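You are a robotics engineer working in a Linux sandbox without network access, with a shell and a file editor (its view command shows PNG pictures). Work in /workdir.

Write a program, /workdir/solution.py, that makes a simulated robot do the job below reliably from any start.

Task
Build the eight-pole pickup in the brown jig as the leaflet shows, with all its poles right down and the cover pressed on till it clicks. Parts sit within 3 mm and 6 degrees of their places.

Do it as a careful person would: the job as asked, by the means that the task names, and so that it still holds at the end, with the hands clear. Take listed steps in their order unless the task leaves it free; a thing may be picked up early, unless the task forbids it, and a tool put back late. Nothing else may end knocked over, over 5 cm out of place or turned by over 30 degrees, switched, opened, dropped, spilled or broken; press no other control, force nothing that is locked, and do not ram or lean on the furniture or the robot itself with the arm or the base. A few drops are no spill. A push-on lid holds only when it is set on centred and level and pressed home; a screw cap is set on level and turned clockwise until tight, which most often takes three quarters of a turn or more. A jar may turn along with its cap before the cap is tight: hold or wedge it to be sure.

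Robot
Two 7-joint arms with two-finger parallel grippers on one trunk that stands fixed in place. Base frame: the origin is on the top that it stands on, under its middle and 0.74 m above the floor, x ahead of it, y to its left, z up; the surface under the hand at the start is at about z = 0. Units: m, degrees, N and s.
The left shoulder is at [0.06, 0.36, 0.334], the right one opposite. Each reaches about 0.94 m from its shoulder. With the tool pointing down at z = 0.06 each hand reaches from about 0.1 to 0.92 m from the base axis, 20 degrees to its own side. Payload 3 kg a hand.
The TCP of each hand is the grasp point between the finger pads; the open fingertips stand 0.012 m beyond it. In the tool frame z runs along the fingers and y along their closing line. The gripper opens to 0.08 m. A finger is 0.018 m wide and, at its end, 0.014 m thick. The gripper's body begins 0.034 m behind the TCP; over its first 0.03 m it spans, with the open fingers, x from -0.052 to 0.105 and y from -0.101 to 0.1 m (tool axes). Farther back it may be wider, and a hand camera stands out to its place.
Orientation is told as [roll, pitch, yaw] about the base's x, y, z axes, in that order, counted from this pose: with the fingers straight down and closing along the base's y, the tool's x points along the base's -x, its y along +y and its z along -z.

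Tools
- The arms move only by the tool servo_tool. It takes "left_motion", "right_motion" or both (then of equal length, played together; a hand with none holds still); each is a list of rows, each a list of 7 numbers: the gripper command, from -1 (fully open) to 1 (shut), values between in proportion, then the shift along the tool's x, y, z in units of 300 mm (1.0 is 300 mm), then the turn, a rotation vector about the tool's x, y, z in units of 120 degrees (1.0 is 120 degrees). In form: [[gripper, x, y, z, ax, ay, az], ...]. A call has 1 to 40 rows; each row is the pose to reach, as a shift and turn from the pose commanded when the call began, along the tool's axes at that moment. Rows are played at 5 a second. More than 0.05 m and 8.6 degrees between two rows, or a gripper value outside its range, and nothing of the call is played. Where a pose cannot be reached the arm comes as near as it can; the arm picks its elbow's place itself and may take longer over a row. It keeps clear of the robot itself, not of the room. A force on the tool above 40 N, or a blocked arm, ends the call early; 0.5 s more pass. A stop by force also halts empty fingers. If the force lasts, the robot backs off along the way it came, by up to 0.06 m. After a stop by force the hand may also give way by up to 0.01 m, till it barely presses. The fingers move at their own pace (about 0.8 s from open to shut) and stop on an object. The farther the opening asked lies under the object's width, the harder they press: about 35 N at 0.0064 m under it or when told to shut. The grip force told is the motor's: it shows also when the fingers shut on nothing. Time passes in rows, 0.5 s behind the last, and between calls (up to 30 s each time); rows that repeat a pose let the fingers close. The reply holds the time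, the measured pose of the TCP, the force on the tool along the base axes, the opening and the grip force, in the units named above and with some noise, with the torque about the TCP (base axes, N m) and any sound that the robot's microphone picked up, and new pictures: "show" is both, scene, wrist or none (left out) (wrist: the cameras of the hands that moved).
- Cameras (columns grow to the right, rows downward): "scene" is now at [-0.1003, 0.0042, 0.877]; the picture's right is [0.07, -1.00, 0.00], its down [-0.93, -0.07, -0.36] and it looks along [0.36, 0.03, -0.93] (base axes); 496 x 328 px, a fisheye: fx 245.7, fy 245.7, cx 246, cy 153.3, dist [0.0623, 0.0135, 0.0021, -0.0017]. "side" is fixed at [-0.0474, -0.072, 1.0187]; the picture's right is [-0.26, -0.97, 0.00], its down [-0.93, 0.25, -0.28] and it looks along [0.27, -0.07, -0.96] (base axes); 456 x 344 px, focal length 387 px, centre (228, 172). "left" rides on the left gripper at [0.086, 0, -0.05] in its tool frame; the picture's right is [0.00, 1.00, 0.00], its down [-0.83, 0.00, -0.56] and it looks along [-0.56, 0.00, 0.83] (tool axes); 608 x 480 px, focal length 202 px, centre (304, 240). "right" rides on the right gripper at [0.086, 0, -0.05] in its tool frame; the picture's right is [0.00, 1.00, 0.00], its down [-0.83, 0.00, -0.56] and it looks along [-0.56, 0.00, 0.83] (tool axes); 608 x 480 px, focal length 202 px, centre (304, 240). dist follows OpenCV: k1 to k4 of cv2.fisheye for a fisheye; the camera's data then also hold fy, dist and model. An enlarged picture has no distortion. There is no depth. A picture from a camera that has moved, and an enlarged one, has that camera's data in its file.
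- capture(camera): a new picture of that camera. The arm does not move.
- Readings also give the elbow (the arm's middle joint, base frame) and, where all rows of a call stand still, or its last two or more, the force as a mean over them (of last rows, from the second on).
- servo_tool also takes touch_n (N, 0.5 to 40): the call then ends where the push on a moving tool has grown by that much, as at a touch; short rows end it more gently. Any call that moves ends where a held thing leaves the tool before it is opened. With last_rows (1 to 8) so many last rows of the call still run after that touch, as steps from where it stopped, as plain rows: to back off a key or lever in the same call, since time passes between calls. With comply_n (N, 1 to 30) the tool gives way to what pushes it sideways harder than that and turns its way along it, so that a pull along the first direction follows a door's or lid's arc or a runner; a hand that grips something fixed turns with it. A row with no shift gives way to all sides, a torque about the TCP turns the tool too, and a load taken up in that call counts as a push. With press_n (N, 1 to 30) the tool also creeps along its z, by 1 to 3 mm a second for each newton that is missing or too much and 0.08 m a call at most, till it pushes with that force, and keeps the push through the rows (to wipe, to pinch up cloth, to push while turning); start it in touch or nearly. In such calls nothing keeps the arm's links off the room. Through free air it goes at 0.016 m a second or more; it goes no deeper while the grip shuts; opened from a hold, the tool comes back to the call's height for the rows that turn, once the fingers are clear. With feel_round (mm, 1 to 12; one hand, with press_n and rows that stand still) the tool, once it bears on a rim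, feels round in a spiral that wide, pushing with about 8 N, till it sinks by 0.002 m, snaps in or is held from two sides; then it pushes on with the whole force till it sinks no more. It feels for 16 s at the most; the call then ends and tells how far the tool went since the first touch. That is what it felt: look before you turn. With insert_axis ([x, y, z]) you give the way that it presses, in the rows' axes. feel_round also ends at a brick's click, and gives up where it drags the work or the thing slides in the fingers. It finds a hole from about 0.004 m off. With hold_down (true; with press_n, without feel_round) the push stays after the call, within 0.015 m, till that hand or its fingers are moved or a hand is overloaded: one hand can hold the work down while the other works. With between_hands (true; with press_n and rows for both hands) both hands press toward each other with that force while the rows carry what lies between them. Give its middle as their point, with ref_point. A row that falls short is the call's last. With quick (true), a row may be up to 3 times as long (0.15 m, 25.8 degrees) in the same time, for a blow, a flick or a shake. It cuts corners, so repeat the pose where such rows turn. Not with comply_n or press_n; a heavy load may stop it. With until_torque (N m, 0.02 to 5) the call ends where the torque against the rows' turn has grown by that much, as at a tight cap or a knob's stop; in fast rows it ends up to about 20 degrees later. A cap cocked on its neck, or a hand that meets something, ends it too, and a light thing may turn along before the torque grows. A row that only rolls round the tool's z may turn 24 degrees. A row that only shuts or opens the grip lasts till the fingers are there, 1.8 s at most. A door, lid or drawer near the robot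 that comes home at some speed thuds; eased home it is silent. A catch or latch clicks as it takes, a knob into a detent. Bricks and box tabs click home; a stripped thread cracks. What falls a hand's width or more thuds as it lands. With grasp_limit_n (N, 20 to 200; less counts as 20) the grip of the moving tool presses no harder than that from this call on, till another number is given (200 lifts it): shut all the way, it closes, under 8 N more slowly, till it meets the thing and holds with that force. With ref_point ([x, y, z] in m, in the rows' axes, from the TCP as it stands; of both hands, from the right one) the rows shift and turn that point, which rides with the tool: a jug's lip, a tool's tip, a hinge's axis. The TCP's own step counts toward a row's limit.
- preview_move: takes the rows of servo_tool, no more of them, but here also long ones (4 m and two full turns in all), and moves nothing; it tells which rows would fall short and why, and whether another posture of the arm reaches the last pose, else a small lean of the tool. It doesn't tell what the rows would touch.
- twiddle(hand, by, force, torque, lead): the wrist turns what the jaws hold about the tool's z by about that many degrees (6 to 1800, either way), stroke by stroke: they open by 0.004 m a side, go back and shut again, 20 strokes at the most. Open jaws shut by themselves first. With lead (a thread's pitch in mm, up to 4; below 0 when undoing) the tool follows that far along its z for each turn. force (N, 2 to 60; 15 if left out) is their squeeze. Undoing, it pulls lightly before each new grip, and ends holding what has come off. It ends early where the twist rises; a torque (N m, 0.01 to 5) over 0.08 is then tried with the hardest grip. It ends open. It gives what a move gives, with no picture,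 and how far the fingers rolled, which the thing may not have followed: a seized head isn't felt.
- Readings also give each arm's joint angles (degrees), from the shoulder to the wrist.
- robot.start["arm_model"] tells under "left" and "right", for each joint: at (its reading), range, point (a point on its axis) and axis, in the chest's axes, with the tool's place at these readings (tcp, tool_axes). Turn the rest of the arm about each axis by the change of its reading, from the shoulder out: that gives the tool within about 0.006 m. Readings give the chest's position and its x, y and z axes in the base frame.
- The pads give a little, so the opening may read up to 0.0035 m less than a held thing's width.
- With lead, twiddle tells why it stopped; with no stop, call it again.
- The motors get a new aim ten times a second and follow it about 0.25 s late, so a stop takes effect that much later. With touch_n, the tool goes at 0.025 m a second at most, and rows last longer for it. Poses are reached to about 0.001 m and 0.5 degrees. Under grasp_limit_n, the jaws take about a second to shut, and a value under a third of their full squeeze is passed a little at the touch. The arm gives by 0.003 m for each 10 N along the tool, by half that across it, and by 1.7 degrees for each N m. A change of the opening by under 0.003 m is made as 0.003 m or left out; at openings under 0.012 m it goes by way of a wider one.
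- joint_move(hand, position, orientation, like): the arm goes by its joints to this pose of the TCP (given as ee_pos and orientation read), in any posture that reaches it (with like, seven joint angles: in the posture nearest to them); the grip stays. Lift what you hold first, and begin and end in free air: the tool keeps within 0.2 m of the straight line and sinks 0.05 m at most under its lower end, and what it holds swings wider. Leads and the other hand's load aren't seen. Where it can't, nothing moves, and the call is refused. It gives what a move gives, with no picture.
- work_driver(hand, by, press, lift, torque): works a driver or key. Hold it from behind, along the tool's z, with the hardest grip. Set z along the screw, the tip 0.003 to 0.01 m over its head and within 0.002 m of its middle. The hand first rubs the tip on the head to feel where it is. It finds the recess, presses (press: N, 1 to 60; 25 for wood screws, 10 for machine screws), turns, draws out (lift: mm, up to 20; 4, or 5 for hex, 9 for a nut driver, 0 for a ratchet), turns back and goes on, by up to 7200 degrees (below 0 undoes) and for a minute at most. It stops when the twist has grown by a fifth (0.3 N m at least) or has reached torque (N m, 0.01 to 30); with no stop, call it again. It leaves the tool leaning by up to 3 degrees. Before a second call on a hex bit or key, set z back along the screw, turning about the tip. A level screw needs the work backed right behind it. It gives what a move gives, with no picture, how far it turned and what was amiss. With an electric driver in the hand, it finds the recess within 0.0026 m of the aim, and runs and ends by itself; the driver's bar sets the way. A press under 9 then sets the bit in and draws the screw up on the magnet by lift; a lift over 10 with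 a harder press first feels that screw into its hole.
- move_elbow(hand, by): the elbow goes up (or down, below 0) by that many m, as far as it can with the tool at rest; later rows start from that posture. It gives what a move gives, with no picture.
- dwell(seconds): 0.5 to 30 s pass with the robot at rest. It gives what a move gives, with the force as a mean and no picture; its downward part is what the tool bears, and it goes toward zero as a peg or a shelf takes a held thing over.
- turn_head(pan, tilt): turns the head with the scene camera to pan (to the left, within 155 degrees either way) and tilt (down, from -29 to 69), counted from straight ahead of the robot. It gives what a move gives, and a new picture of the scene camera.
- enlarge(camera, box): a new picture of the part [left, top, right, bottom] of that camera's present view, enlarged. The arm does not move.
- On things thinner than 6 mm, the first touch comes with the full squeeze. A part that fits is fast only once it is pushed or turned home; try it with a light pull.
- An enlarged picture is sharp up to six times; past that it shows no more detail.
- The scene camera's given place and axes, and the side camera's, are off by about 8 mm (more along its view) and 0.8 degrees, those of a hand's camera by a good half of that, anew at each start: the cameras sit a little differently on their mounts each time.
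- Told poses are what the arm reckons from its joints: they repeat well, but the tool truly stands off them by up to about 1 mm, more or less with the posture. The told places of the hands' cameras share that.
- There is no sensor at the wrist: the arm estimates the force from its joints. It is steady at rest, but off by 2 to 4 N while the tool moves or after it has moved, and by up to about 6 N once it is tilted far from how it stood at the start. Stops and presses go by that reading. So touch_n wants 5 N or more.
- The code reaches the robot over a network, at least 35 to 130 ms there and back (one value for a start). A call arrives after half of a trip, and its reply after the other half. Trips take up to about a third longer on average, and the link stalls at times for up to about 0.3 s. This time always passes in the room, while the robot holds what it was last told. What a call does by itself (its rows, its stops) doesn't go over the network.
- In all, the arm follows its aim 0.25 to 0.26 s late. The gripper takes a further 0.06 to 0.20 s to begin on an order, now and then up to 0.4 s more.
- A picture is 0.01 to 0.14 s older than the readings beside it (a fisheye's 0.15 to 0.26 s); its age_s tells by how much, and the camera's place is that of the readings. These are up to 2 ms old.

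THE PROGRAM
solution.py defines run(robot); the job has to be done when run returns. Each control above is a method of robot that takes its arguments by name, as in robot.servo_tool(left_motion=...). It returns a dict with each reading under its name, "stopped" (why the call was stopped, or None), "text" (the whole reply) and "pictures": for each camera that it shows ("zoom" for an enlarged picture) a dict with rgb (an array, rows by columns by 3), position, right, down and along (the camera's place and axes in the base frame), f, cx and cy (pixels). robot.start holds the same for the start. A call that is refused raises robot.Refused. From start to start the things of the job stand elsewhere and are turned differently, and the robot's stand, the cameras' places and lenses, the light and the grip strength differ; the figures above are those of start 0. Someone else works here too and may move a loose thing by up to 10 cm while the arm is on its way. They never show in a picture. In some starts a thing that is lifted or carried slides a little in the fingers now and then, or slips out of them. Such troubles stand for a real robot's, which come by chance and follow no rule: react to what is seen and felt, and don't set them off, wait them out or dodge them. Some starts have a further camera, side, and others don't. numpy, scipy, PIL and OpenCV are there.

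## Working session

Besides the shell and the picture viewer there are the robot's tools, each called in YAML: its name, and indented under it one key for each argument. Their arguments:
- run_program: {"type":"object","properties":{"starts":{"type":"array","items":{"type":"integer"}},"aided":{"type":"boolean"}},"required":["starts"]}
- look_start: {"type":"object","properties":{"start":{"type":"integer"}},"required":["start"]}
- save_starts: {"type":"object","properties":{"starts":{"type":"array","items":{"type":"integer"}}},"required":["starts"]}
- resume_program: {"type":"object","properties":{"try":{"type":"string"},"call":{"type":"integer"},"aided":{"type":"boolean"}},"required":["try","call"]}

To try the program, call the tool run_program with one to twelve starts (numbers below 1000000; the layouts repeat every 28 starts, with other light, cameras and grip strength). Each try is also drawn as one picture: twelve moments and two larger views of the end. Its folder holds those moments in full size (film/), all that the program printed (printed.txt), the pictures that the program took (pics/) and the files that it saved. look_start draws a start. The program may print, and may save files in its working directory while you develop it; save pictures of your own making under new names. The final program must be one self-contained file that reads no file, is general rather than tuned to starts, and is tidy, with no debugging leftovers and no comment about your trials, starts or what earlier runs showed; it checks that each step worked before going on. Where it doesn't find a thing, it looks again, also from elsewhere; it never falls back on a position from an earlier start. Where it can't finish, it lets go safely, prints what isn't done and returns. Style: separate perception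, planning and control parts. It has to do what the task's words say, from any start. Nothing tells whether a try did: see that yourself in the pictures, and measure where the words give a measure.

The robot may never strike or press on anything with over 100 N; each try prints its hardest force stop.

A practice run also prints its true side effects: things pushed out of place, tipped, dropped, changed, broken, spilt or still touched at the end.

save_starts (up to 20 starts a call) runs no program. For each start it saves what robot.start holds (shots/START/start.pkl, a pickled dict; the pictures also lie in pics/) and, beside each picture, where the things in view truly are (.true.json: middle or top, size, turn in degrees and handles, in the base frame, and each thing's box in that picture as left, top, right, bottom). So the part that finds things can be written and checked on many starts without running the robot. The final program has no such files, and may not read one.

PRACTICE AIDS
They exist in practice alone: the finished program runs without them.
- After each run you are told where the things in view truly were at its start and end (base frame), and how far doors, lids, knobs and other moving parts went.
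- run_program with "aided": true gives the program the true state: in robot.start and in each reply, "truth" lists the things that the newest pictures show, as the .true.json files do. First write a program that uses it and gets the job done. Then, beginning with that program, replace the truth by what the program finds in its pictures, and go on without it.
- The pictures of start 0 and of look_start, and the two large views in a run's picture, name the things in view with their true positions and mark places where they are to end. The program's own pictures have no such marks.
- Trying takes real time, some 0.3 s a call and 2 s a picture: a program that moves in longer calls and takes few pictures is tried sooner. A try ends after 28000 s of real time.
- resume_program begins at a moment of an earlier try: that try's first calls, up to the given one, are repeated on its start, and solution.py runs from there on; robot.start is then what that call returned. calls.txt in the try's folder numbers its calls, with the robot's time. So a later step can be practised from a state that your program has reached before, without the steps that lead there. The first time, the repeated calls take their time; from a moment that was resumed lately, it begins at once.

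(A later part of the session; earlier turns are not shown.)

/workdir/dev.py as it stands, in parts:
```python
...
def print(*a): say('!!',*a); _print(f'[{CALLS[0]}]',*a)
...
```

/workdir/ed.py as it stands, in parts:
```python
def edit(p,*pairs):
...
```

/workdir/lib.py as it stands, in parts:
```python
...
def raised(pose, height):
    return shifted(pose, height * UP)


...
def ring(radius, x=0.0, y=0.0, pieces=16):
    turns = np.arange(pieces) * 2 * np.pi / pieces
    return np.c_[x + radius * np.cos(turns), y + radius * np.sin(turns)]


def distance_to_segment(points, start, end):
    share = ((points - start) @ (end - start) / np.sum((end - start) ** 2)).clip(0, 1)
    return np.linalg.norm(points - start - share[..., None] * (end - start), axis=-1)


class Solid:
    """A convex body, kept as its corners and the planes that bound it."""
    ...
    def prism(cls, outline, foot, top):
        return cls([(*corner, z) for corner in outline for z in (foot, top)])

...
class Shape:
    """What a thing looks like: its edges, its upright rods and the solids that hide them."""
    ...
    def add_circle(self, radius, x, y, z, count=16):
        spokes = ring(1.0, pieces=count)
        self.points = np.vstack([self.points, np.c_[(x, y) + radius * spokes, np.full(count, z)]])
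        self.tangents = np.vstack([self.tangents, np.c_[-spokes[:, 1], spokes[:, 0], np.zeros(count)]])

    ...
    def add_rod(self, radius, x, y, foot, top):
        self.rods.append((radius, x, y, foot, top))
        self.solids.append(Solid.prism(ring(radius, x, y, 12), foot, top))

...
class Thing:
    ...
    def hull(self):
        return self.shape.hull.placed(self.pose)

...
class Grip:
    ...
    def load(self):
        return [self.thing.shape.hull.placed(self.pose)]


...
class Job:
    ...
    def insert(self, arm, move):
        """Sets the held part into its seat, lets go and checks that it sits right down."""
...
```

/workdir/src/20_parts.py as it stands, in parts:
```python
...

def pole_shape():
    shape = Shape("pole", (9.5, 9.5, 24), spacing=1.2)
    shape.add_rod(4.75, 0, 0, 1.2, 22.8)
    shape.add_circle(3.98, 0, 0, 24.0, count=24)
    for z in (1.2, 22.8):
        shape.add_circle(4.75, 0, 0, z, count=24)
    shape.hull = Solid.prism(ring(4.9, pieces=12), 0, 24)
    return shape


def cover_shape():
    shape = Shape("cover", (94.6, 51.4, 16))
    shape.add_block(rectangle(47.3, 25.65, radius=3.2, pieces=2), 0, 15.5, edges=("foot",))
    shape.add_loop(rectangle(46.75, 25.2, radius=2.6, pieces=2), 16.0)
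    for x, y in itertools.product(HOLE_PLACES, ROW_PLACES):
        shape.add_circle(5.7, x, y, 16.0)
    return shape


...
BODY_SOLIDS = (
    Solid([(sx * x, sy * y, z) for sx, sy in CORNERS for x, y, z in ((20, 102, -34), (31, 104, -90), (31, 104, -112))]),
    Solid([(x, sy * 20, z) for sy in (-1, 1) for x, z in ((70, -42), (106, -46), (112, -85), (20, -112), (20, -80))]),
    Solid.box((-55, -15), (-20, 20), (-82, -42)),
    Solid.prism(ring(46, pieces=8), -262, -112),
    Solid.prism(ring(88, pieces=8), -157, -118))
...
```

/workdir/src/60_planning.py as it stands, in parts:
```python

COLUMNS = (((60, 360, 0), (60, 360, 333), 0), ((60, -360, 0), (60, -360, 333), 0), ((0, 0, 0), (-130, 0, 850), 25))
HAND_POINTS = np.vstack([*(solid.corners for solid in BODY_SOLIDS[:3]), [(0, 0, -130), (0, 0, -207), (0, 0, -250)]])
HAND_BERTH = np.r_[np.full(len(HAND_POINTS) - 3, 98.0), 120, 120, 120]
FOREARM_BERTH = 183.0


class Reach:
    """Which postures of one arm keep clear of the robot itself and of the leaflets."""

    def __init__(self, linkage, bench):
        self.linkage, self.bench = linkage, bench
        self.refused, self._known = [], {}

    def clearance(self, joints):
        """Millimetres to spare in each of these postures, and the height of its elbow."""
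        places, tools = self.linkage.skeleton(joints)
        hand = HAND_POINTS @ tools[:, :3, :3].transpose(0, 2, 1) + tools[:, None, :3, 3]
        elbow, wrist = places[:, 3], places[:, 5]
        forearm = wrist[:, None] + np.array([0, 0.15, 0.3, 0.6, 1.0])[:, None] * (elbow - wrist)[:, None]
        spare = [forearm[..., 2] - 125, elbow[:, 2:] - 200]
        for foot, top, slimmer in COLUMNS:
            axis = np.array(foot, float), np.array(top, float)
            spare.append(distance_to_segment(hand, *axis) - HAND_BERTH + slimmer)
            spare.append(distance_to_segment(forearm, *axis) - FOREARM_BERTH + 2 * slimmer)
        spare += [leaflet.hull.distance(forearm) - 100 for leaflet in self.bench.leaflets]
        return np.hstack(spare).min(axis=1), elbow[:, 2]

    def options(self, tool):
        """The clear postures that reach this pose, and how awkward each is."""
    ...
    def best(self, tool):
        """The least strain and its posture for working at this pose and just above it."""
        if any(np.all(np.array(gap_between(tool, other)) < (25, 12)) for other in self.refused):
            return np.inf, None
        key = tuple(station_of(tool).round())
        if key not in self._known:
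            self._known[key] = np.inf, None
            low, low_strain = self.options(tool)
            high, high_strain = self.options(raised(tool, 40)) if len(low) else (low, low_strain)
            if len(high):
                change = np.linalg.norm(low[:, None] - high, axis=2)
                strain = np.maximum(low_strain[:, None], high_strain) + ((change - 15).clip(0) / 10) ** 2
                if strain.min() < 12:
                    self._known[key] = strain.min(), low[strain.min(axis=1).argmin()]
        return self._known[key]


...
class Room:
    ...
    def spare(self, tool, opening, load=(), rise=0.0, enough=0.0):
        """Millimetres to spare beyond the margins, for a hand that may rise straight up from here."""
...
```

```bash
cd /workdir && cat src/75_pilot.py src/80_task.py; cat dev.py
```

```text
class Setback(Exception):
    """A step has not worked, and the job has to be planned anew."""


class Lost(Setback):
    """A thing is not where it was thought to be, and has to be looked for."""


HIGH_UP = 330.0
READY = {"left": tool_pose(280, -100, HIGH_UP), "right": tool_pose(350, -500, HIGH_UP, 0, 15)}
PARKED = {"left": (-12, -29, 0, 134, 0, 74, -12), "right": (7, -44, -56, 121, -35, 88, 7)}


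class Pilot:
    """Takes the hands from place to place; one works while the other is parked."""

    def __init__(self, arms, reach, bench):
        self.arms, self.reach, self.bench = arms, reach, bench
        self.working = None

    def engage(self, hand):
        """The arm of this hand, with the other one out of its way."""
        if hand != self.working:
            self.working = None
            for arm in self.arms.values():
                self.rise(arm)
            if not (self.park(self.arms[HANDS[hand == "left"]]) and self.hop(self.arms[hand], READY[hand])):
                raise Setback("the arms do not get out of each other's way")
            self.working = hand
        return self.arms[hand]

    def park(self, arm):
        """Puts an arm aside, with the housing of its shoulder turned away from the work."""
        posture = np.array(PARKED[arm.hand], float)
        return arm.jump(posture) or self.hop(arm, READY[arm.hand]) and arm.jump(posture)

    def hop(self, arm, goal):
        """Goes from one pose above everything on the bench to another; False if that is out of reach."""
        posture = self.reach[arm.hand].best(goal)[1]
        return posture is not None and (arm.jump(posture, goal) or arm.follow([goal]))

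    def rise(self, arm):
        """Gets the hand above everything on the bench."""
        if arm.pose[2, 3] < HIGH_UP - 5 and not (self.bench.jig and self.find_way(arm, READY[arm.hand], arm.joints)):
            arm.follow([raised(arm.aim, HIGH_UP + 30 - arm.aim[2, 3])], rest=0)

    def lift(self, arm, load=(), over=()):
        """Goes straight up to where the hand passes over the work."""
        return arm.follow([hovering(arm.aim, passing_height(self.bench, *over), load)], stride=12)

    def travel(self, arm, tool, posture, load=(), over=()):
        """Goes to hover over this pose, in a posture from which the hand can go down to it and up again."""
        goal = hovering(tool, passing_height(self.bench, *over), load)
        if not self.find_way(arm, goal, posture, [tool, raised(goal, 30)], load):
            self.reach[arm.hand].refused.append(tool)
            raise Setback(f"the {arm.hand} arm finds no way to {tool[:3, 3].round()}")

    def find_way(self, arm, goal, posture, onward=(), load=()):
        """Goes straight if the arm can, and else rearranges it on the way."""
        room, reach = Room(self.bench), self.reach[arm.hand]
        opening = arm.opening if load else max(arm.opening, arm.asked_opening)
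        turn, posture = reach.plain_turn(goal, arm.joints), reach.near(goal, posture)
        if turn is not None and self.go_straight(arm, room, goal, turn, onward, opening, load):
            if abs(arm.joints[4] - posture[4]) > 45:
                arm.raise_elbow()
            return True
        for skipped in range(3 if posture is not None else 0):
            routes = joint_routes(room, reach, arm.joints, posture, opening, load)
            route = next(itertools.islice(routes, 2 * skipped, None), None)
            if route is None or all(arm.jump(joints) for joints in route):
                break
            self.check_unhindered(arm)
        return self.go_straight(arm, room, goal, 0, onward, opening, load)

    def go_straight(self, arm, room, goal, turn, onward, opening, load):
        for path in itertools.islice(servo_routes(room, arm.aim, goal, turn, opening, load), 2):
            if not arm.shortfall([*path, *onward]):
                arrived = arm.follow(path)
                self.check_unhindered(arm)
                return arrived
        return False

    @staticmethod
    def check_unhindered(arm):
        if arm.reply["stopped"]:
            raise Lost(f"the {arm.hand} arm was stopped on its way")


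# =============================================================================
# The task
# =============================================================================

LOOKOUTS = {"right": ((380, -560, HIGH_UP, 0, 26), (300, -380, HIGH_UP, 0, 18)),
            "left": ((370, -220, HIGH_UP, 0, 26), (250, -40, HIGH_UP, 0, 12))}
LOOKOUT_SHIFTS = ((0, 0, 0, 0, 0), (-40, 55, 0, 0, 0), (-30, -30, 0, 0, 0))
SURVEYED = [(x, y, 0) for x in (50, 500) for y in (-660, 40)]
MOST_SETBACKS = 30


class Job:
    """Puts the parts in one by one, in the leaflet's order."""

    def __init__(self, robot):
        self.bench = Bench()
        self.arms = {hand: Arm(robot, hand) for hand in HANDS}
        self.planner = Planner(self.bench, self.arms)
        self.pilot = Pilot(self.arms, self.planner.reach, self.bench)
        self.grip, self.surveys = None, 0

    def build(self):
        """Works till all is done or nothing more helps."""
        must_look, setbacks, moves = True, 0, 0
        while self.left_to_do() and setbacks < MOST_SETBACKS and moves < 100:
            shape, moves = self.left_to_do()[0], moves + 1
            try:
                if must_look or not any(thing.shape is shape for thing in self.bench.loose):
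                    self.survey()
                must_look = False
                self.advance(shape)
            except Setback as setback:
                print(f"Setback: {setback}.")
                must_look, setbacks = must_look or isinstance(setback, Lost), setbacks + 1

    def left_to_do(self):
        built = [thing.shape for thing in self.bench.built]
        return [shape for shape, count in PARTS for _ in range(count - built.count(shape))]

    def survey(self):
        """Looks over the whole bench with both hands, each time from other places."""
        shift, self.surveys = LOOKOUT_SHIFTS[self.surveys % len(LOOKOUT_SHIFTS)], self.surveys + 1
        close, wide = [], []
        for hand, stations in LOOKOUTS.items():
            arm = self.pilot.engage(hand)
            self.pilot.rise(arm)
            for station in stations:
                if self.pilot.hop(arm, tool_pose(*np.add(station, shift))) and (arm.calibrated or arm.calibrate()):
                    wide.append(arm.overview())
                    close.append(arm.mosaic(SURVEYED))
        if not close or not self.bench.read_survey(close, wide):
            raise Lost("the jig does not show")

    def advance(self, shape):
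        """Makes one move towards getting a part of this kind into its seat."""
        move = self.planner.next_move(shape)
        if move is None:
            raise Lost(f"no {shape.name} is found where it can be taken")
        arm = self.pilot.engage(move.hand)
        self.planner.hand = move.hand
        self.approach(arm, move)
        if move.drags:
            return self.drag(arm, move)
        try:
            self.take(arm, move)
            self.carry(arm, move)
            if move.seat:
                self.insert(arm, move)
            else:
                self.set_down(arm, move.end.tool @ inverse(move.hold), move.end.opening)
        except Setback:
            self.empty_hand(arm, move)
            raise

    # ------------------------------------------------------------------------- looking closely

    def look_at(self, arm, thing, shift=4.0, turn=3.0, focus=None, view=None, hidden_by=()):
        """Finds a thing again near its last place; False if it is in view and not there."""
        view = view or arm.look_at(bounds_of(thing, shift + 3))
        screens = [*self.bench.screens(thing), *hidden_by]
        looks = Thing(self.bench.looks_of(thing), thing.pose)
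        if share_seen(looks, view, screens) < 0.15:
            return True
        fit = sighting(looks, view, screens, shift, turn, focus)
        if fit.support > 0.3:
            self.bench.move(thing, fit.pose)
        return fit.support > 0.3

    def look_at_seat(self, arm, seat, part):
        """Finds the jig and then what the part goes onto; gives the close view of both."""
        mouth = seat.pose[:3, 3] + HANDLING[seat.shape].mouth * UP
        if not self.look_at(arm, self.bench.jig, focus=mouth, hidden_by=[part.hull]):
            raise Lost("the jig is not where it was")
        view = arm.look_at(np.vstack([bounds_of(part), bounds_of(Thing(seat.shape, seat.pose), 10.0)]))
        mouth = seat.pose[:3, 3] + HANDLING[seat.shape].mouth * UP
        if seat.mate is not self.bench.jig:
            self.look_at(arm, seat.mate, 2.0, 1.5, mouth, view, [part.hull])
        return view

    # ------------------------------------------------------------------------- taking and setting down

    def approach(self, arm, move):
        """Hovers over the part and fits the grasp to what shows from there."""
        thing, start = move.thing, move.start
        self.planner.tried.append(start.tool)
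        arm.asked_opening = start.opening
        self.pilot.travel(arm, start.tool, start.posture)
        thing.pose = start.tool @ inverse(move.hold)
        for other in [thing, *self.bench.near_hand(start.tool, start.opening, thing)]:
            if not self.look_at(arm, other):
                raise Lost(f"the {other.shape.name} is not where it was")
        start.tool = thing.pose @ move.hold
        if Room(self.bench, [thing]).spare(start.tool, start.opening, rise=25.0) < -0.6:
            raise Setback(f"there is less room round the {thing.shape.name} than it seemed")

    def take(self, arm, move):
        thing, tool = move.thing, move.start.tool
        arm.align(hovering(tool, thing.hull.high[2] + 4), 0.7)
        if arm.lower(tool, 8.0) > 1.5:
            raise Lost(f"the fingers meet something beside the {thing.shape.name}")
        arm.set_opening(0.0, rest=5)
        if abs(arm.opening - thing.shape.size[1] + 1) > 2.5:
            raise Lost(f"the fingers do not shut on the {thing.shape.name}")
        self.bench.loose.remove(thing)
        centred = arm.pose @ inverse(move.hold)
        thing.pose = raised(centred, thing.pose[2, 3] - centred[2, 3])
        self.grip = Grip(thing, arm.pose, arm.look_at(bounds_of(thing)), self.bench.screens(thing))

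    def check_grip(self, arm):
        if abs(arm.opening - self.grip.thing.shape.size[1] + 1) > 3.5:
            name, self.grip = self.grip.thing.shape.name, None
            raise Lost(f"the {name} has slipped out of the fingers")

    def carry(self, arm, move):
        self.pilot.lift(arm, self.grip.load)
        self.check_grip(arm)
        tool = move.end.tool @ inverse(move.hold) @ inverse(self.grip.pose)
        handling = HANDLING[move.thing.shape]
        tool = raised(tool, handling.mouth - handling.entry if move.seat else 0)
        self.pilot.travel(arm, tool, move.end.posture, self.grip.load)
        self.check_grip(arm)
        self.grip.thing.pose = arm.pose @ self.grip.pose

    def set_down(self, arm, goal, opening):
        thing = self.grip.thing
        self.grip.follow_slide(arm.pose, arm.look_at(bounds_of(thing, 10.0)), self.bench.screens(thing))
        arm.lower(raised(goal @ inverse(self.grip.pose), -2.0))
        self.check_grip(arm)
        self.let_go(arm, opening)
        thing.pose = flattened(goal, 0.0)
        self.bench.loose.append(thing)

    def let_go(self, arm, opening):
        released = [Thing(self.grip.thing.shape, arm.pose @ self.grip.pose)] if self.grip else []
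        self.grip = None
        arm.set_opening(opening, rest=4)
        self.pilot.lift(arm, over=released)

    def empty_hand(self, arm, move):
        """After a setback: a part that is still held goes back to where it came from."""
        if self.grip:
            self.check_grip(arm)
            self.pilot.lift(arm, self.grip.load)
            goal = move.start.tool @ inverse(move.hold)
            tool = goal @ inverse(self.grip.pose)
            self.pilot.travel(arm, tool, move.start.posture, self.grip.load)
            self.grip.thing.pose = arm.pose @ self.grip.pose
            self.set_down(arm, goal, move.start.opening)
        else:
            self.let_go(arm, move.start.opening)

    def drag(self, arm, move):
        """Draws a part along the bench under the fingertips."""
        thing = move.thing
        goal = move.end.tool @ inverse(move.hold)
        arm.lower(raised(move.start.tool, -3.0))
        arm.press(8.0, [raised(move.end.tool, arm.aim[2, 3] - move.end.tool[2, 3])])
        self.pilot.lift(arm)
        distance, angle = gap_between(thing.pose, goal)
        start = thing.pose
        for share in (0.8, 0.25):
            thing.pose = blend(start, goal, share)
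            if self.look_at(arm, thing, 5 + 0.3 * distance, 5 + 0.3 * angle):
                return
        raise Lost(f"the {thing.shape.name} has not followed the fingers")

    # ------------------------------------------------------------------------- building

    def insert(self, arm, move):
        """Sets the held part into its seat, lets go and checks that it sits right down."""
        seat, grip, handling = move.seat, self.grip, HANDLING[move.seat.shape]
        thing, turn = grip.thing, motion(rz=yaw_of(inverse(seat.pose) @ move.end.tool @ inverse(move.hold)))
        for _ in range(3):
            view = self.look_at_seat(arm, seat, thing)
            if not grip.follow_slide(arm.pose, view, self.bench.screens(thing)):
                raise Setback(f"the {thing.shape.name} does not show in the fingers")
            tool = seat.pose @ turn @ inverse(grip.pose)
            lift, opening = lowest_release(Room(self.bench), thing.shape, tool)
            if lift is None:
                raise Setback(f"the {thing.shape.name} is held so that it cannot be set in")
            arm.align(raised(tool, handling.mouth + 2.5), 0.3, thing.shape.size[0] / 2)
            entered = self.enter(arm, thing.shape, tool, lift)
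            self.check_grip(arm)
            if entered:
                break
            self.pilot.lift(arm, grip.load)
            self.check_grip(arm)
            thing.pose = arm.pose @ grip.pose
        else:
            raise Setback(f"the {thing.shape.name} does not go in")
        clicked = thing.shape is not COVER or self.press_home(arm)
        self.let_go(arm, opening)
        for attempt in range(4):
            thing.pose = seat.pose @ turn
            if self.sits(arm, seat, thing) and clicked:
                thing.mate = seat.mate
                return self.bench.built.append(thing)
            if attempt < 3:
                arm, clicked = self.settle(seat, 2.0 + attempt)
        raise Lost(f"the {thing.shape.name} does not sit right")

    def settle(self, seat, radius):
        """Presses on a part that lies high and works it round in a small circle; True at a click."""
        part = Thing(seat.shape, seat.pose)
        presses = self.planner.presses(part, Room(self.bench))
        if not presses:
            raise Lost(f"the {seat.shape.name} cannot be pressed down")
        _, hand, _, stance = presses[0]
        arm = self.pilot.engage(hand)
        arm.asked_opening = stance.opening
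        self.pilot.travel(arm, stance.tool, stance.posture, over=[Thing(seat.shape, raised(seat.pose, 8))])
        arm.lower(raised(stance.tool, -2.0))
        circle = [shifted(arm.aim, (*point, 0)) for point in radius * ring(1.0, pieces=12)]
        arm.press(6.0, [*circle, circle[0], arm.aim])
        clicked = seat.shape is not COVER or self.press_home(arm)
        self.pilot.lift(arm, over=[Thing(seat.shape, raised(seat.pose, 4))])
        arm.set_opening(seat.shape.size[1] + 15, rest=4)
        return arm, clicked

    def enter(self, arm, shape, tool, lift):
        """Lowers the part into its seat, feeling round for it if it comes down on the rim."""
        low_enough = lift + min(2.8 if shape is COVER else 1.5, (HANDLING[shape].mouth - lift) / 2 + 0.4)
        arm.lower(raised(tool, lift if shape is POLE else lift - 4))
        if arm.pose[2, 3] - tool[2, 3] > low_enough:
            arm.press(10.0, feel_round=3)
        return arm.pose[2, 3] - tool[2, 3] <= low_enough

    @staticmethod
    def press_home(arm):
        """Presses harder and harder until the click is heard."""
        for force in (20.0, 26.0, 30.0):
            arm.press(force)
            if arm.reply.get("heard") == "snap":
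                return True
        return False

    def sits(self, arm, seat, thing):
        turn = inverse(seat.pose) @ thing.pose
        view = self.look_at_seat(arm, seat, thing)
        thing.pose = seat.pose @ turn
        pose = seated_pose(thing, view, self.bench.screens(thing))
        if pose is not None:
            thing.pose = pose
        return pose is not None

    def finish(self):
        """Takes the hands clear and tells what is left undone."""
        for arm in self.arms.values():
            self.pilot.rise(arm)
        left = self.left_to_do()
        print("Not put in: " + ", ".join(shape.name for shape in left) if left else "The pickup is built.")


def run(robot):
    job = Job(robot)
    job.build()
    job.finish()


# ---- development logging
import pickle, time, traceback, sys
np.set_printoptions(suppress=True,precision=2,linewidth=220)
LOG=[]; TXT=[]; CALLS=[0]
def say(*a): TXT.append(f'[{CALLS[0]}] '+' '.join(map(str,a)))
def desc(T): return f"({T[0,3]:.2f},{T[1,3]:.2f},{T[2,3]:.2f}) yaw {yaw_of(T):.2f} tilt {motion_of(inverse(flattened(T))@T)[3:5]}"
def wrap(obj,name,after):
    f=getattr(obj,name)
    def g(*a,**k):
        r=f(*a,**k); after(r,*a,**k); return r
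    setattr(obj,name,g)
def _follow(r,a,path,stride=40,opening=None,rest=1,**o):
    e=a.pose[:3,3]-path[-1][:3,3]; o.pop('insert_axis',0)
    ex={k:v for k,v in a.reply.items() if k not in ('stopped','text','clock','pictures','chest position','chest axes','head pan, tilt','truth') and not k.startswith(('left_','right_')) and 'joints allow' not in k and 'stopped' not in k}
    say(f"   {a.hand[0]} follow t={a.reply['clock']:.0f} {station_of(a.pose).round(1)} err {e} F {a.force.round(1)} w {a.opening:.1f} {o or ''} {'' if r else 'NO'} {(a.reply['stopped'] or '')[:110]} {ex or ''}")
wrap(Arm,'follow',_follow)
wrap(Arm,'raise_elbow',lambda r,a: say('   elbow',a.joints.round()))
wrap(Arm,'jump',lambda r,a,like,g=None: say(f"   {a.hand[0]} jump t={a.reply['clock']:.0f} {station_of(a.pose).round()} {r} q {a.joints.round()} dq {np.abs(a.joints-like).max():.0f} w {a.opening:.1f} {(a.reply['stopped'] or '')[:110]}"))
wrap(Arm,'shortfall',lambda r,a,p: r and say('   SHORT',len(p),station_of(p[-1]).round(),r[:200]))
wrap(Arm,'calibrate',lambda r,a: say('cal',a.hand,r,motion_of(a.mount@inverse(CAMERA_MOUNT))))
wrap(Pilot,'travel',lambda r,p,a,g,post,*x,**k: say('   arrived q',a.joints.round(),'planned',post.round(),'clear',p.reach[a.hand].clearance(a.joints)[0].round()))
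wrap(Planner,'next_move',lambda m,p,s: say('MOVE',s.name,m and (m.hand,m.thing.shape.name,'drag' if m.drags else 'seat' if m.seat else 'relay',round(float(m.cost),1),str(station_of(m.start.tool).round()),m.start.opening,str(station_of(m.end.tool).round()))))
def _survey(r,b,close,wide):
    say('SURVEY',r,r and desc(b.jig.pose),[(t.shape.name,*t.place.round().tolist(),round(t.support,2)) for t in b.loose+b.fixtures+b.leaflets])
    LOG.append(dict(tag='survey',call=CALLS[0],close=[pack(v) for v in close],wide=[pack(v) for v in wide],jig=r and b.jig.pose,built=[(t.shape.name,t.pose) for t in b.built],loose=[(t.shape.name,t.pose) for t in b.loose]))
wrap(Bench,'read_survey',_survey)
def pack(v): return dict(png=cv2.imencode('.jpg',v.rgb,[1,97])[1],f=v.focal,c=v.centre,pose=v.pose,opening=v.opening,screens=[s.corners for s in v.screens])
_locate=locate
def locate(shape,guess,views,span,leeway=None,screens=()):
    f=_locate(shape,guess,views,span,leeway,screens); who=sys._getframe(1).f_code.co_name
    if who in ('sighting','fit','seated_fit'):
        say(f'  {who} {shape.name} sup {f.support:.2f} n {f.count} moved {motion_of(inverse(guess)@f.pose)} f {views[0].focal:.0f}')
        LOG.append(dict(tag=who,call=CALLS[0],shape=shape.name,obj=None if shape in (JIG,BASEPLATE,MAGNET,COIL,POLE,COVER,RACK,*BOXES) else (shape.points,shape.tangents),guess=guess,views=[pack(v) for v in views],span=span,leeway=leeway,screens=[s.corners for s in screens],fit=f.pose,support=f.support))
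    return f
wrap(Job,'sits',lambda r,j,a,s,t: say('SITS',t.shape.name,r,'rel',motion_of(inverse(s.pose)@t.pose)[:3]))
wrap(Job,'enter',lambda r,j,a,s,tool,lift: say('ENTER',s.name,r,'lift',lift,'off',a.pose[:3,3]-tool[:3,3]))
_print=print
def print(*a): say('!!',*a); _print(f'[{CALLS[0]}]',*a)
_run=run
MOST_SETBACKS=5
def run(robot):
    t0=time.time()
    for n in ('servo_tool','joint_move','capture','enlarge','preview_move','dwell','move_elbow'):
        wrap(robot,n,lambda r,*a,**k: (CALLS.__setitem__(0,CALLS[0]+1), r.get('heard') and say('HEARD',r['heard'])))
    try: _run(robot)
    except Exception: print(traceback.format_exc()[-900:])
    finally:
        _print('real',round(time.time()-t0),'calls',CALLS[0]); open('trace.txt','w').write('\n'.join(TXT)+'\n'); pickle.dump(LOG,open('log.pkl','wb'))
```

```bash
cd /workdir && cat t_cl4.py; echo ------; cat t_cl3.py | head -60; echo -----; cat t_pl.py; echo ----; cat t_sv.py; cat show.py; cat tr.sh; cat ed.py
```

```text
from t_cl import *
rows=pickle.load(open('/tmp/rows.pkl','rb'))
rows=[r for r in rows if not r[1].startswith('none:joint')]
bad=np.array([r[1].startswith('none') for r in rows]); left=np.array([r[0]=='left' for r in rows])
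B=BODY_SOLIDS
P=np.vstack([*(B[0].corners*(1,s,1) for s in (1,.5,0)),B[1].corners,B[2].corners]); P=np.unique(P,axis=0); print(len(P))
W=np.array([transform(tool_pose(*r[4]),P) for r in rows])
col=distance_to_segment(W,np.array([60,-360,0.]),np.array([60,-360,333.])).min(axis=1)
up=np.array([min(r[2].get('f207_bul',999)-105,max(r[3]['wr-_col'])-125 if r[0]=='left' else 99) for r in rows])
res=[]
for z1 in (10,40,80,120):
  for r1 in (55,65,75):
   for zt in (140,):
    foot=Solid([*((x+60,y-360,z) for x,y in FOOT_OUTLINE for z in (-50,z1)),*((x,y,zt) for x,y in ring(r1,60,-360)),(-60,-420,zt),(-60,-300,zt)])
    d=foot.distance(W).min(axis=1)
    for m in range(10,45,2):
        for rc in range(80,106,2):
            s=np.minimum(np.minimum(d-m,col-rc),up)
            res.append((((s<0)&~bad).sum()+((s>=0)&bad).sum(),z1,r1,m,rc,((s>=0)&bad).sum(),[int(((s>=k)&bad).sum()) for k in (5,10,15,20)],s))
res.sort(key=lambda r:r[0])
for r in res[:4]: print(r[:-1])
s=res[0][-1]
for k in np.flatnonzero((s>8)&bad)[:22]: r=rows[k]; print(r[0],r[1],np.array(r[4]).round(),round(s[k]),{g:round(v.max()) for g,v in r[3].items()})
------
import pickle,numpy as np
rows=pickle.load(open('/tmp/rows.pkl','rb'))
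for h in ('left','right'):
    R=[r for r in rows if r[0]==h and not r[1].startswith('none:joint')]; bad=np.array([r[1].startswith('none') for r in R])
    fk=list(R[0][2]); Fk=list(R[0][3]); X=np.array([[r[2][k] for k in fk] for r in R])
    print(h,len(R),bad.sum())
    print({k:np.sort(X[~bad,i])[[0,2,8]].round().tolist() for i,k in enumerate(fk) if not k.startswith('b') or k.startswith('body')})
    print({k:np.sort([r[3][k].max() for r,b in zip(R,bad) if not b])[[0,2,8]].round().tolist() for k in Fk})
    # greedy
    th={};left=np.ones(len(R),bool)
    allf={k:X[:,i] for i,k in enumerate(fk)}; allf.update({k:np.array([r[3][k].max() for r in R]) for k in Fk})
    for it in range(7):
        best=max(((( (v<t)&bad&left).sum()-0.6*((v<t)&~bad&left).sum(),k,t) for k,v in allf.items() for t in range(60,260,2)))
        _,k,t=best; m=(allf[k]<t)&left; print('  ',k,t,'bad',(m&bad).sum(),'good',(m&~bad).sum()); left&=~m
    print('  remaining bad',(left&bad).sum(),'good',(left&~bad).sum())
-----
import pickle,sys,time,lay,os
from lib import *
np.set_printoptions(suppress=True,precision=0,linewidth=200)
SH={s.name:s for s,_ in PARTS}; KEY=dict(brass=BASEPLATE,flat=MAGNET,wound=COIL,steel=POLE,cream=COVER)
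def bench(k):
    sh={2:2,14:2,3:3,21:3}.get(k,1); own=os.path.exists(f'runs/011_start{k}/bench.pkl')
    d=pickle.load(open(f'runs/011_start{k if own else sh}/bench.pkl','rb')); b=Bench()
    b.jig=Thing(JIG,d['jig']); b.loose=[Thing(SH[n],p) for n,p in d['loose']]
    b.fixtures=[Thing([s for s in (RACK,*BOXES) if (s.size==z).all()][0],p) for z,p in d['fixtures']]
    b.leaflets=[Thing(LEAFLET,p) for p in d['leaflets']]; b.guitar=[Solid(c) for c in d['guitar']]
    if not own:
        T=lay.things(k); b.loose=[Thing(KEY[t['name'].split()[0]],motion(t['centre'][0]*1e3,t['centre'][1]*1e3,0,rz=t['yaw'])) for t in T if t['name'].split()[0] in KEY]
        for t in T:
            if t['name']=='pickup leaflet':
                p=motion(t['centre'][0]*1e3,t['centre'][1]*1e3,0,rz=t['yaw']+90); min(b.leaflets,key=lambda l:gap_between(l.pose,p)[0]).pose=p
    return b
class FakeArm:
    def __init__(s,st,h): s.linkage=Linkage(st,h); s.pose=tool_pose(300,-100 if h=='left' else -500,330); s.joints=s.linkage.postures(s.pose)[0]
def show(m): return f"{m.hand[0].upper()}{'~' if m.drags else '' if m.seat else '>'}{m.thing.shape.name[:2]}{m.cost:.0f}"+(f"p{station_of(m.start.tool)[4]:.0f}" if abs(station_of(m.start.tool)[4])>11 else '')
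def sim(k,verbose=False):
    st=pickle.load(open(f'shots/{k}/start.pkl','rb')); b=bench(k); A={h:FakeArm(st,h) for h in HANDS}; P=Planner(b,A); out=[]; t0=time.time()
    for h,a in A.items(): a.joints=P.reach[h].best(a.pose)[1]
    for shape,n in PARTS:
        for it in range(n+6):
            if not any(t.shape is shape for t in b.loose): break
            t1=time.time(); m=P.next_move(shape)
            if m is None: out.append('FAIL '+shape.name+str([t.place[:2] for t in b.loose if t.shape is shape])); return print(k,*out,flush=True)
            out.append(show(m)+(f'({time.time()-t1:.0f}s)' if time.time()-t1>4 else ''))
            if verbose: print(out[-1],station_of(m.start.tool),m.start.opening,m.start.posture,station_of(m.end.tool),m.end.posture)
            m.thing.pose=m.end.tool@inverse(m.start.tool)@m.thing.pose; P.hand=m.hand; A[m.hand].pose=m.end.tool; A[m.hand].joints=m.end.posture
            if m.seat: b.loose.remove(m.thing); b.built.append(m.thing)
    print(k,*out,f'{time.time()-t0:.0f}s',flush=True)
if __name__=='__main__':
    for k in sys.argv[1:]: sim(int(k),len(sys.argv)==2)
----
import pickle,time,sys,glob,off,lay
from lib import *
np.set_printoptions(suppress=True,precision=2,linewidth=200)
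COLS=[Solid.prism(ring(88,60,y,8),0,340) for y in (-360,360)]
def mkview(l):
    rgb=l['rgb']
    if l['tag']=='mosaic' and not l.get('even'): rgb=joined([[rgb[r:r+480,c:c+608] for c in range(0,rgb.shape[1],608)] for r in range(0,rgb.shape[0],480)])
    return View(dict(rgb=rgb,f=l['f'],cx=l['cx'],cy=l['cy']),l['pose'],[s.placed(l['tool']) for s in hand_solids(l['opening'])[:5]]+COLS,round(l['opening'],1))
def load(d):
    L=pickle.load(open(d+'/log.pkl','rb')); T={}
    for tr in L[-1]['truth']:
        for t in (tr or []):
            if 'size' in t: T[t['name'],tuple(t['centre'])]=t
    return [mkview(l) for l in L if l['tag']=='mosaic'],[mkview(l) for l in L if l['tag']=='wide'],list(T.values())
KEY=dict(baseplate='brass',magnet='flat',coil='wound',pole='steel',cover='cream',leaflet='leaflet')
def err(th,T):
    c=[t for t in T if KEY.get(th.shape.name,'?') in t['name']]
    return min(np.linalg.norm(np.array(t['centre'][:2])*1e3-th.place[:2]) for t in c) if c else -1
if __name__=='__main__':
  ims=[]
  for d in sys.argv[1:]:
    M,W,T=load(d); t0=time.time(); top=TopView(M,(50,-660),(500,40)); things=[]; print(d)
    for shape,n in ((JIG,1),(RACK,1),(COVER,1),(BASEPLATE,1),(COIL,2)):
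        f=find(top,shape,things,most=n+1,least=0); print(' ',shape.name,' '.join(f'{t.support:.2f}/{err(t,T):.1f}' for t in f),end=';'); things+=f[:n]
    t1=time.time(); LF=find_leaflets(W); t2=time.time(); B=find_bystanders(W,things+LF); t3=time.time()
    for shape,n in ((MAGNET,1),(POLE,8)):
        f=find(top,shape,things,B+[l.hull for l in LF],most=n+2,least=0); print('\n ',shape.name,' '.join(f'{t.support:.2f}/{err(t,T):.1f}' for t in f),end=';'); things+=f[:n]
    print('\n  leaflets',' '.join(f'{t.place[:2].round()}{t.support:.2f}/{err(t,T):.0f}' for t in LF),'h',[b.high[2] for b in B],'rack',things[1].pose[:3,3],'jig',things[0].pose[:3,3],round(yaw_of(things[0].pose),1),f'time {t1-t0:.1f} {t2-t1:.1f} {t3-t2:.1f} {time.time()-t3:.1f}')
    big=TopView(W,(20,-850),(560,260),1.0); im=np.median([big.picture(v,0) for v in W],axis=0).astype('u1')[:,:,::-1].copy()
    for s in B+[t.hull for t in things+LF]: cv2.polylines(im,[cv2.convexHull((s.corners[:,1::-1]-big.low[::-1]).round().astype('i4'))],True,(0,255,0),1)
    ims.append(im)
  cv2.imwrite('v/t.png',off.tile(ims,2 if len(ims)<7 else 3,0.9 if len(ims)<7 else .6))
# show.py run_dir call[:index] ...   overlays of logged fits
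import sys,pickle,off
from lib import *
np.set_printoptions(suppress=True,precision=2,linewidth=200)
SH={s.name:s for s in (JIG,BASEPLATE,MAGNET,COIL,POLE,COVER,RACK,BOXES[0])}
def unpack(p):
    v=View(dict(rgb=cv2.imdecode(p['png'],1),f=p['f'],cx=p['c'][0]+.5,cy=p['c'][1]+.5),p['pose'],[Solid(c) for c in p['screens']],p['opening']); return v
def shape_of(e):
    if not e.get('obj'): return SH[e['shape']]
    s=Shape(e['shape'],SH[e['shape']].size); s.points,s.tangents=e['obj']; return s
def load(d): return pickle.load(open(d+'/log.pkl','rb'))
def overlay(v,items,text=''):
    im=v.rgb[:,:,::-1].copy()
    for shape,pose,screens,col in items:
        for u in Outline(v,shape,pose,screens).pixels: cv2.circle(im,(int(u[0]*16),int(u[1]*16)),12,col,-1,cv2.LINE_AA,4)
    cv2.putText(im,text,(4,16),0,.5,(0,255,255),1); return im
if __name__=='__main__':
    ims=[]
    for a in sys.argv[1:]:
        if '/' in a: L=load(a); continue
        plain=a.endswith('p'); a=a.rstrip('p'); c,*i=a.split(':'); E=[e for e in L if e['call']==int(c) and e['tag']!='survey']
        if i: E=[E[int(i[0])]]
        v=unpack(E[0]['views'][0])
        ims.append(overlay(v,[] if plain else [(shape_of(e),e['fit'],[Solid(c) for c in e['screens']],col) for e,col in zip(E,[(0,255,0),(255,0,255),(255,255,0),(0,0,255)]*9)],f'{c} '+' '.join(f"{e['shape']} {e['support']:.2f}" for e in E)))
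    cv2.imwrite('v/a.png',off.tile(ims,min(3 if len(ims)!=4 else 2,len(ims))))
#!/bin/bash
# tr.sh dir from to : trace lines between calls
awk -v a=$2 -v b=$3 '{c=substr($1,2)+0; if(c>=a&&c<=b) print}' $1/trace.txt | sed 's/np.float64//g; s/  */ /g' | cut -c1-${4:-210}
def edit(p,*pairs):
    s=open('/workdir/src/'+p).read()
    for a,b in zip(pairs[::2],pairs[1::2]):
        if isinstance(a,tuple):
            i=s.index(a[0]); j=s.index(a[1],i) if a[1] else len(s); s=s[:i]+b+s[j:]
        else:
            assert s.count(a)==1,(s.count(a),a); s=s.replace(a,b)
    open('/workdir/src/'+p,'w').write(s)
```

```bash
cd /workdir && cat t_cl.py; ls /tmp/rows.pkl; cat lay.py | head -40; ls runs; python - <<'E'
import pickle
st=pickle.load(open('shots/14/start.pkl','rb'))
import numpy as np
np.set_printoptions(suppress=True,precision=3)
for h in ('left','right'):
    m=st['arm_model'][h]; print(h,m['at']); print(np.array(m['point'])); print(np.array(m['axis']))
print(st['chest position'])
E
```

```text
import pickle,collections,re
from lib import *
np.set_printoptions(suppress=True,precision=1,linewidth=200)
D=sum([pickle.load(open(f'runs/019_start{k}/pv.pkl','rb')) for k in (0,1)],[])
def kind(r):
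    if not r: return 'ok'
    why=re.search(r': (.*?);',r).group(1)[:28]; why=re.sub(r'\d(, \d)*','N',why)
    return ('other:' if 'another posture' in r else 'none:' if 'no clear posture' in r else '??:')+why
if __name__=='__main__':
  for h in HANDS:
    print(h,collections.Counter(kind(d[3]) for d in D if d[0]==h).most_common(12))
    for lo in range(-12,40,6):
        ks=[kind(d[3]).split(':')[0] for d in D if d[0]==h and lo<=d[2]<lo+6]
        print('  ',lo,dict(collections.Counter(ks)))
/tmp/rows.pkl
import json,glob,numpy as np,cv2,pickle
def things(s):
    T={}
    for ss in (s,s+28):
      for f in glob.glob(f'shots/{ss}/pics/*.true.json'):
        for t in json.load(open(f))['things']:
            k=(t['name'],tuple(t['centre']))
            T[k]=t
      break
    return list(T.values())
def plot(s,sc=500):
    im=np.full((int(.75*sc),int(1.0*sc),3),235,'u1')
    px=lambda x,y:(int((0.15-y)*sc),int((0.72-x)*sc))
    col={'brass':(0,170,220),'flat':(60,60,60),'wound':(20,70,170),'steel':(200,0,200),'cream':(150,200,150),'pickup':(200,200,200),'carton':(200,200,200)}
    for t in things(s):
        if 'size' not in t: print(s,t); continue
        c=t['centre'];a=np.radians(t.get('yaw',0));L,W=t['size'][0]/2,t['size'][1]/2
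        P=[px(c[0]+np.cos(a)*i*L-np.sin(a)*j*W,c[1]+np.sin(a)*i*L+np.cos(a)*j*W) for i,j in((1,1),(1,-1),(-1,-1),(-1,1))]
        cv2.fillPoly(im,[np.array(P)],col.get(t['name'].split()[0],(200,150,100)))
    cv2.circle(im,px(.06,-.36),int(.09*sc),(0,0,0),1);cv2.circle(im,px(.06,-.36),int(.25*sc),(0,0,255),1);cv2.circle(im,px(.06,.36),int(.8*sc),(255,0,0),1);cv2.circle(im,px(0,0),10,(0,0,0),1)
    n=sum('pole' in t['name'] for t in things(s))
    cv2.putText(im,f'{s} np{n}',(5,20),0,.6,(0,0,0),2); cv2.rectangle(im,(0,0),im.shape[1::-1],(0,0,0),1)
    return im
if __name__=='__main__':
    import off
    cv2.imwrite('v/lay_a.png',off.tile([plot(s) for s in range(16)],4))
    cv2.imwrite('v/lay_b.png',off.tile([plot(s) for s in range(16,32)],4))
003_start0
004_start0
005_start0
006_start2
007_start0
007_start4
008_start0
009_start0
010_start0
010_start12
010_start2
010_start3
011_start0
011_start1
011_start10
011_start11
011_start2
011_start3
011_start4
011_start5
011_start6
011_start7
011_start8
011_start9
012_start0
012_start4
013_start0
013_start1
013_start4
013_start6
014_start0
015_start0
016_start0
017_start0
018_start13
018_start14
018_start15
018_start16
018_start17
018_start18
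018_start19
018_start20
019_start0
019_start1
left [31.65, 19.8, 5.01, 105.92, -2.08, 54.41, 37.59]
[[ 0.06   0.36   0.   ]
 [ 0.06   0.36   0.   ]
 [ 0.151  0.304  0.297]
 [ 0.213  0.257  0.27 ]
 [ 0.5    0.04   0.113]
 [ 0.5    0.04   0.113]
 [ 0.57  -0.014  0.006]]
[[ 0.     0.    -1.   ]
 [ 0.525  0.851  0.   ]
 [-0.288  0.178 -0.941]
 [ 0.593  0.805 -0.03 ]
 [-0.644  0.496  0.583]
 [ 0.61   0.793 -0.   ]
 [ 0.001 -0.     1.   ]]
right [-89.67, -14.52, 0.9, 149.18, 0.35, 45.34, -89.03]
[[ 0.06  -0.36   0.   ]
 [ 0.06  -0.36   0.   ]
 [ 0.059 -0.281  0.306]
 [ 0.061 -0.361  0.327]
 [ 0.067 -0.692  0.115]
 [ 0.067 -0.692  0.115]
 [ 0.069 -0.78   0.008]]
[[ 0.     0.     1.   ]
 [ 1.     0.006  0.   ]
 [-0.001  0.251  0.968]
 [ 1.     0.021 -0.004]
 [ 0.012 -0.711 -0.703]
 [ 1.     0.017  0.   ]
 [ 0.     0.    -1.   ]]
[0.0, 0.0001, 0.334]
```

```bash
cd /workdir && cat > /tmp/e1.py <<'E'
import sys; sys.path.insert(0,'/workdir')
from ed import edit
edit('60_planning.py',
('COLUMNS = (((60, 360, 0)','class Reach:'),
'''COLUMNS = (((60, 360, 0), (60, 360, 333), 0), ((60, -360, 0), (60, -360, 333), 0), ((0, 0, 0), (-130, 0, 850), 25))
RIGHT_HOUSING = np.array([(71, -434, 333), (49, -286, 333)], float)
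HAND_POINTS = np.vstack([np.unique([BODY_SOLIDS[0].corners * (1, share, 1) for share in (1, 0.5, 0)], axis=0).reshape(-1, 3),
                         BODY_SOLIDS[1].corners, BODY_SOLIDS[2].corners, [(0, 0, -130), (0, 0, -207), (0, 0, -250)]])
HAND_BERTH = np.r_[np.full(len(HAND_POINTS) - 11, 99.0), np.full(8, 104.0), np.full(3, 120.0)]
FOREARM_BERTH, HOUSING_BERTH = 183.0, 110.0
HEADROOM = 52.0


''',
'''        spare += [leaflet.hull.distance''',
'''        if self.linkage.shoulder[1] > 0:
            spare.append(distance_to_segment(hand[:, -2:], *RIGHT_HOUSING) - HOUSING_BERTH)
        spare += [leaflet.hull.distance''',
'self.options(raised(tool, 40))','self.options(raised(tool, HEADROOM))')
edit('60_planning.py','''np.vstack([np.unique([BODY_SOLIDS[0].corners * (1, share, 1) for share in (1, 0.5, 0)], axis=0).reshape(-1, 3),
                         BODY_SOLIDS[1].corners, BODY_SOLIDS[2].corners, [(0, 0, -130), (0, 0, -207), (0, 0, -250)]])''',
'''np.vstack([*(BODY_SOLIDS[0].corners * (1, share, 1) for share in (1, 0.5, 0)),
                         BODY_SOLIDS[1].corners, BODY_SOLIDS[2].corners, [(0, 0, -130), (0, 0, -207), (0, 0, -250)]])''')
edit('20_parts.py',('def pole_shape():','def cover_shape'),'''def pole_shape():
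    shape = Shape("pole", (9.5, 9.5, 24), spacing=2.4)
    shape.add_rod(4.75, 0, 0, 1.2, 22.8)
    shape.add_circle(3.98, 0, 0, 24.0, count=40)
    shape.add_circle(4.75, 0, 0, 1.2, count=36)
    shape.hull = Solid.prism(ring(4.9, pieces=12), 0, 24)
    return shape


''')
edit('75_pilot.py','[tool, raised(goal, 30)]','[tool, raised(tool, HEADROOM)]')
E
python /tmp/e1.py; grep -n "def a\b\|'a'" -A8 t_pole.py | head -40; ./mk.sh; export OMP_NUM_THREADS=1; (python t_pl.py 0 1 2 3 4 5 6 7 8 9 10 11 12 13 > /tmp/a.txt 2>&1 &  python t_pl.py 14 15 16 17 18 19 20 21 22 23 24 25 26 27 > /tmp/b.txt 2>&1; wait); cat /tmp/a.txt /tmp/b.txt
```

```text
7:V={'old':POLE,'a':pole(40,36,2.4),'b':pole(48,48,1.6)}
8-R={k:{'sighting':[],'fit':[],'neg':[],'d':[]} for k in V}
9-rng=np.random.default_rng(0)
10-for d in sorted(glob.glob('runs/018_start*')):
11-    for e in load(d):
12-        if e['tag']=='fit' and e['span'][0]==6:
13-            m=motion_of(inverse(e['guess'])@e['fit']); v=unpack(e['views'][0])
14-            a=motion_of(inverse(e['guess'])@along_sight(e['fit'],(0,0,0),v,e['guess'][2,3]))
15-            if abs(a[0])>0.45 or abs(a[4])>1.5: print(d[5:],e['call'],e['shape'],round(e['support'],2),m,a[:3])
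0 Lba2 Lma1 Lco1 Lco2 Lpo0 Lpo0 Lpo0 Lpo1 Lpo0 Lpo0 Lpo0 Lpo2p20 Lco0 9s
1 Lba0 Lma1 Lco8p30 L~co0 Lco1 Lpo0 Lpo0 Lpo0 Lpo0 Lpo1 Lpo1 Lpo2p20 Lpo7p-33 Lco0 12s
2 Lba1 R>ma18p40(13s) Lma4 R>co11p40(36s) Lco4 FAIL coil[array([ 204., -381.])]
3 Lba1 Lma1 Lco8p30 L~co0 Lco3p20 Lpo0 Lpo0 Lpo0 Lpo0 Lpo0 Lpo0 Lpo1 FAIL pole[array([ 192., -369.])]
4 Lba0 L>po0 L>po0 L>po0 L>po0 L>po0 L>po0 L>po0 Lco1 L~co3 Lco1 Lpo0 Lpo0 Lpo0 Lpo0 Lpo0 Lpo0 Lpo1 Lpo0 Lco0 17s
5 Lba0 Lma0 L~co0 Lco0 L~co10p-28 Lco2 Lpo0 Lpo0 Lpo0 Lpo1 Lpo0 Lpo0 Lpo1p20 Lpo1 Lco0 9s
6 Lba1 Lma1 Lco1 L~co5p-22 Lco1 Lpo0 Lpo0 Lpo0 Lpo0 Lpo1 Lpo0 Lpo3p30 Lpo5p-27 Lco0 10s
7 Lba0 Lma0 Lco0 L~co0 Lco1 Lpo0 Lpo0 Lpo0 Lpo0 Lpo0 Lpo2p20 Lpo3p-20 Lpo4p30 Lco1 9s
8 Lba1 Lma7p-27 Lco0 Lco1 Lpo0 Lpo0 Lpo0 Lpo0 Lpo0 Lpo0 Lpo1 Lpo0 Lco0 5s
9 Lba1 Lma1 Lco6 L~co3p-12 Lco0 Lpo0 Lpo0 Lpo0 Lpo0 Lpo0 Lpo0 Lpo0 Lpo1 Lco0 6s
10 Lba0 Lma0 Lco1 L~co0 Lco2 Lpo0 Lpo0 Lpo0 Lpo0 Lpo1 Lpo2p20 Lpo3 Lpo3p-20 Lco0 9s
11 Lba1 Lma0 Lco0 L~co3 Lco1 Lpo0 Lpo0 Lpo0 Lpo0 Lpo0 Lpo0 Lpo1 Lpo2p20 Lco0 7s
12 Lba0 Lma7p30 Lco2 L>po0 L~co3p-12 Lco2 Lpo0 Lpo0 Lpo0 Lpo0 Lpo1 Lpo1p20 Lco0 8s
13 Lba2 Rma5p30 Lco5 Lco4 Lpo0 Lpo0 Lpo0 Lpo0 Lpo0 Lpo1 Lpo0 Lpo5p-27 Lco0 8s
14 L~ba4p-22 Lba3 R>ma15p20(36s) Lma5 R~co10p-12 Rco7p30 R~co3 Lco4 Lpo0 Lpo0 Lpo0 Lpo3(7s) Rpo4p20(7s) Rpo4p30 Rpo6p40(5s) R>po16p40(14s) Rpo5p40 Lco4 89s
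15 L>ba13p30(6s) Lba0 Lma5p20 Lco0 L~co5p-22 Lco1 Lpo0 Lpo0 Lpo0 Lpo0 Lco0 12s
16 Lba1 Lma1 Lco2p20 Lco4p20 Lpo0 Lpo0 Lpo0 Lpo0 Lpo0 Lpo0 Lpo2p-20 Lco0 6s
17 Lba0 FAIL magnet[array([ 193., -381.])]
18 Lba0 Lma2 Lco0 L~co0 Lco0 Lpo0 Lpo0 Lpo0 Lpo0 Lpo0 Lpo1 Lpo4p-27 L~co0 Lco1 9s
19 Lba0 Lma5p20 Lco1 Lco4 Lpo1 Lpo0 Lpo0 Lpo1 Lpo2p20 Lco0 6s
20 Lba2 Lma0 Lco3 L~co7p30 Lco0 Lpo0 Lpo0 Lpo0 Lpo0 Lpo0 Lpo0 Lpo0 Lpo1 Lco0 7s
21 Lba0 Lma2p20 Lco8p30 L~co5p-22 Lco1 Lpo1 Lpo1 Lpo1 Lpo3p20 Rpo5p20(6s) Rpo3p30 Rpo7p30 Lco3 21s
22 Lba1 Lma3 L~co3 Lco1 L~co0 Lco2 Lpo0 Lpo0 Lco6 5s
23 Lba1 Lma0 Lco1 L~co3 Lco2p20 Lpo0 Lpo0 Lpo0 Lpo0 Lpo0 Lpo0 Lco0 4s
24 Lba0 Lma1 Lco0 Lco1 Lpo0 Lpo0 Lpo0 Lpo0 Lpo0 Lco0 2s
25 Lba0 Lma1 Lco1 Lco0 Lpo0 Lpo0 Lpo0 Lpo0 Lpo1 Lpo1 Lco0 3s
26 Lba2 Lma1 Lco0 L~co5p-22 Lco1 Lpo0 Lpo0 Lpo0 Lpo0 Lpo0 Lpo1 Lco0 5s
27 Lba1 Lma0 Lco5p20 L~co3 Lco1 Lpo0 Lpo0 Lpo0 Lpo4p-20 Lco0 4s
```

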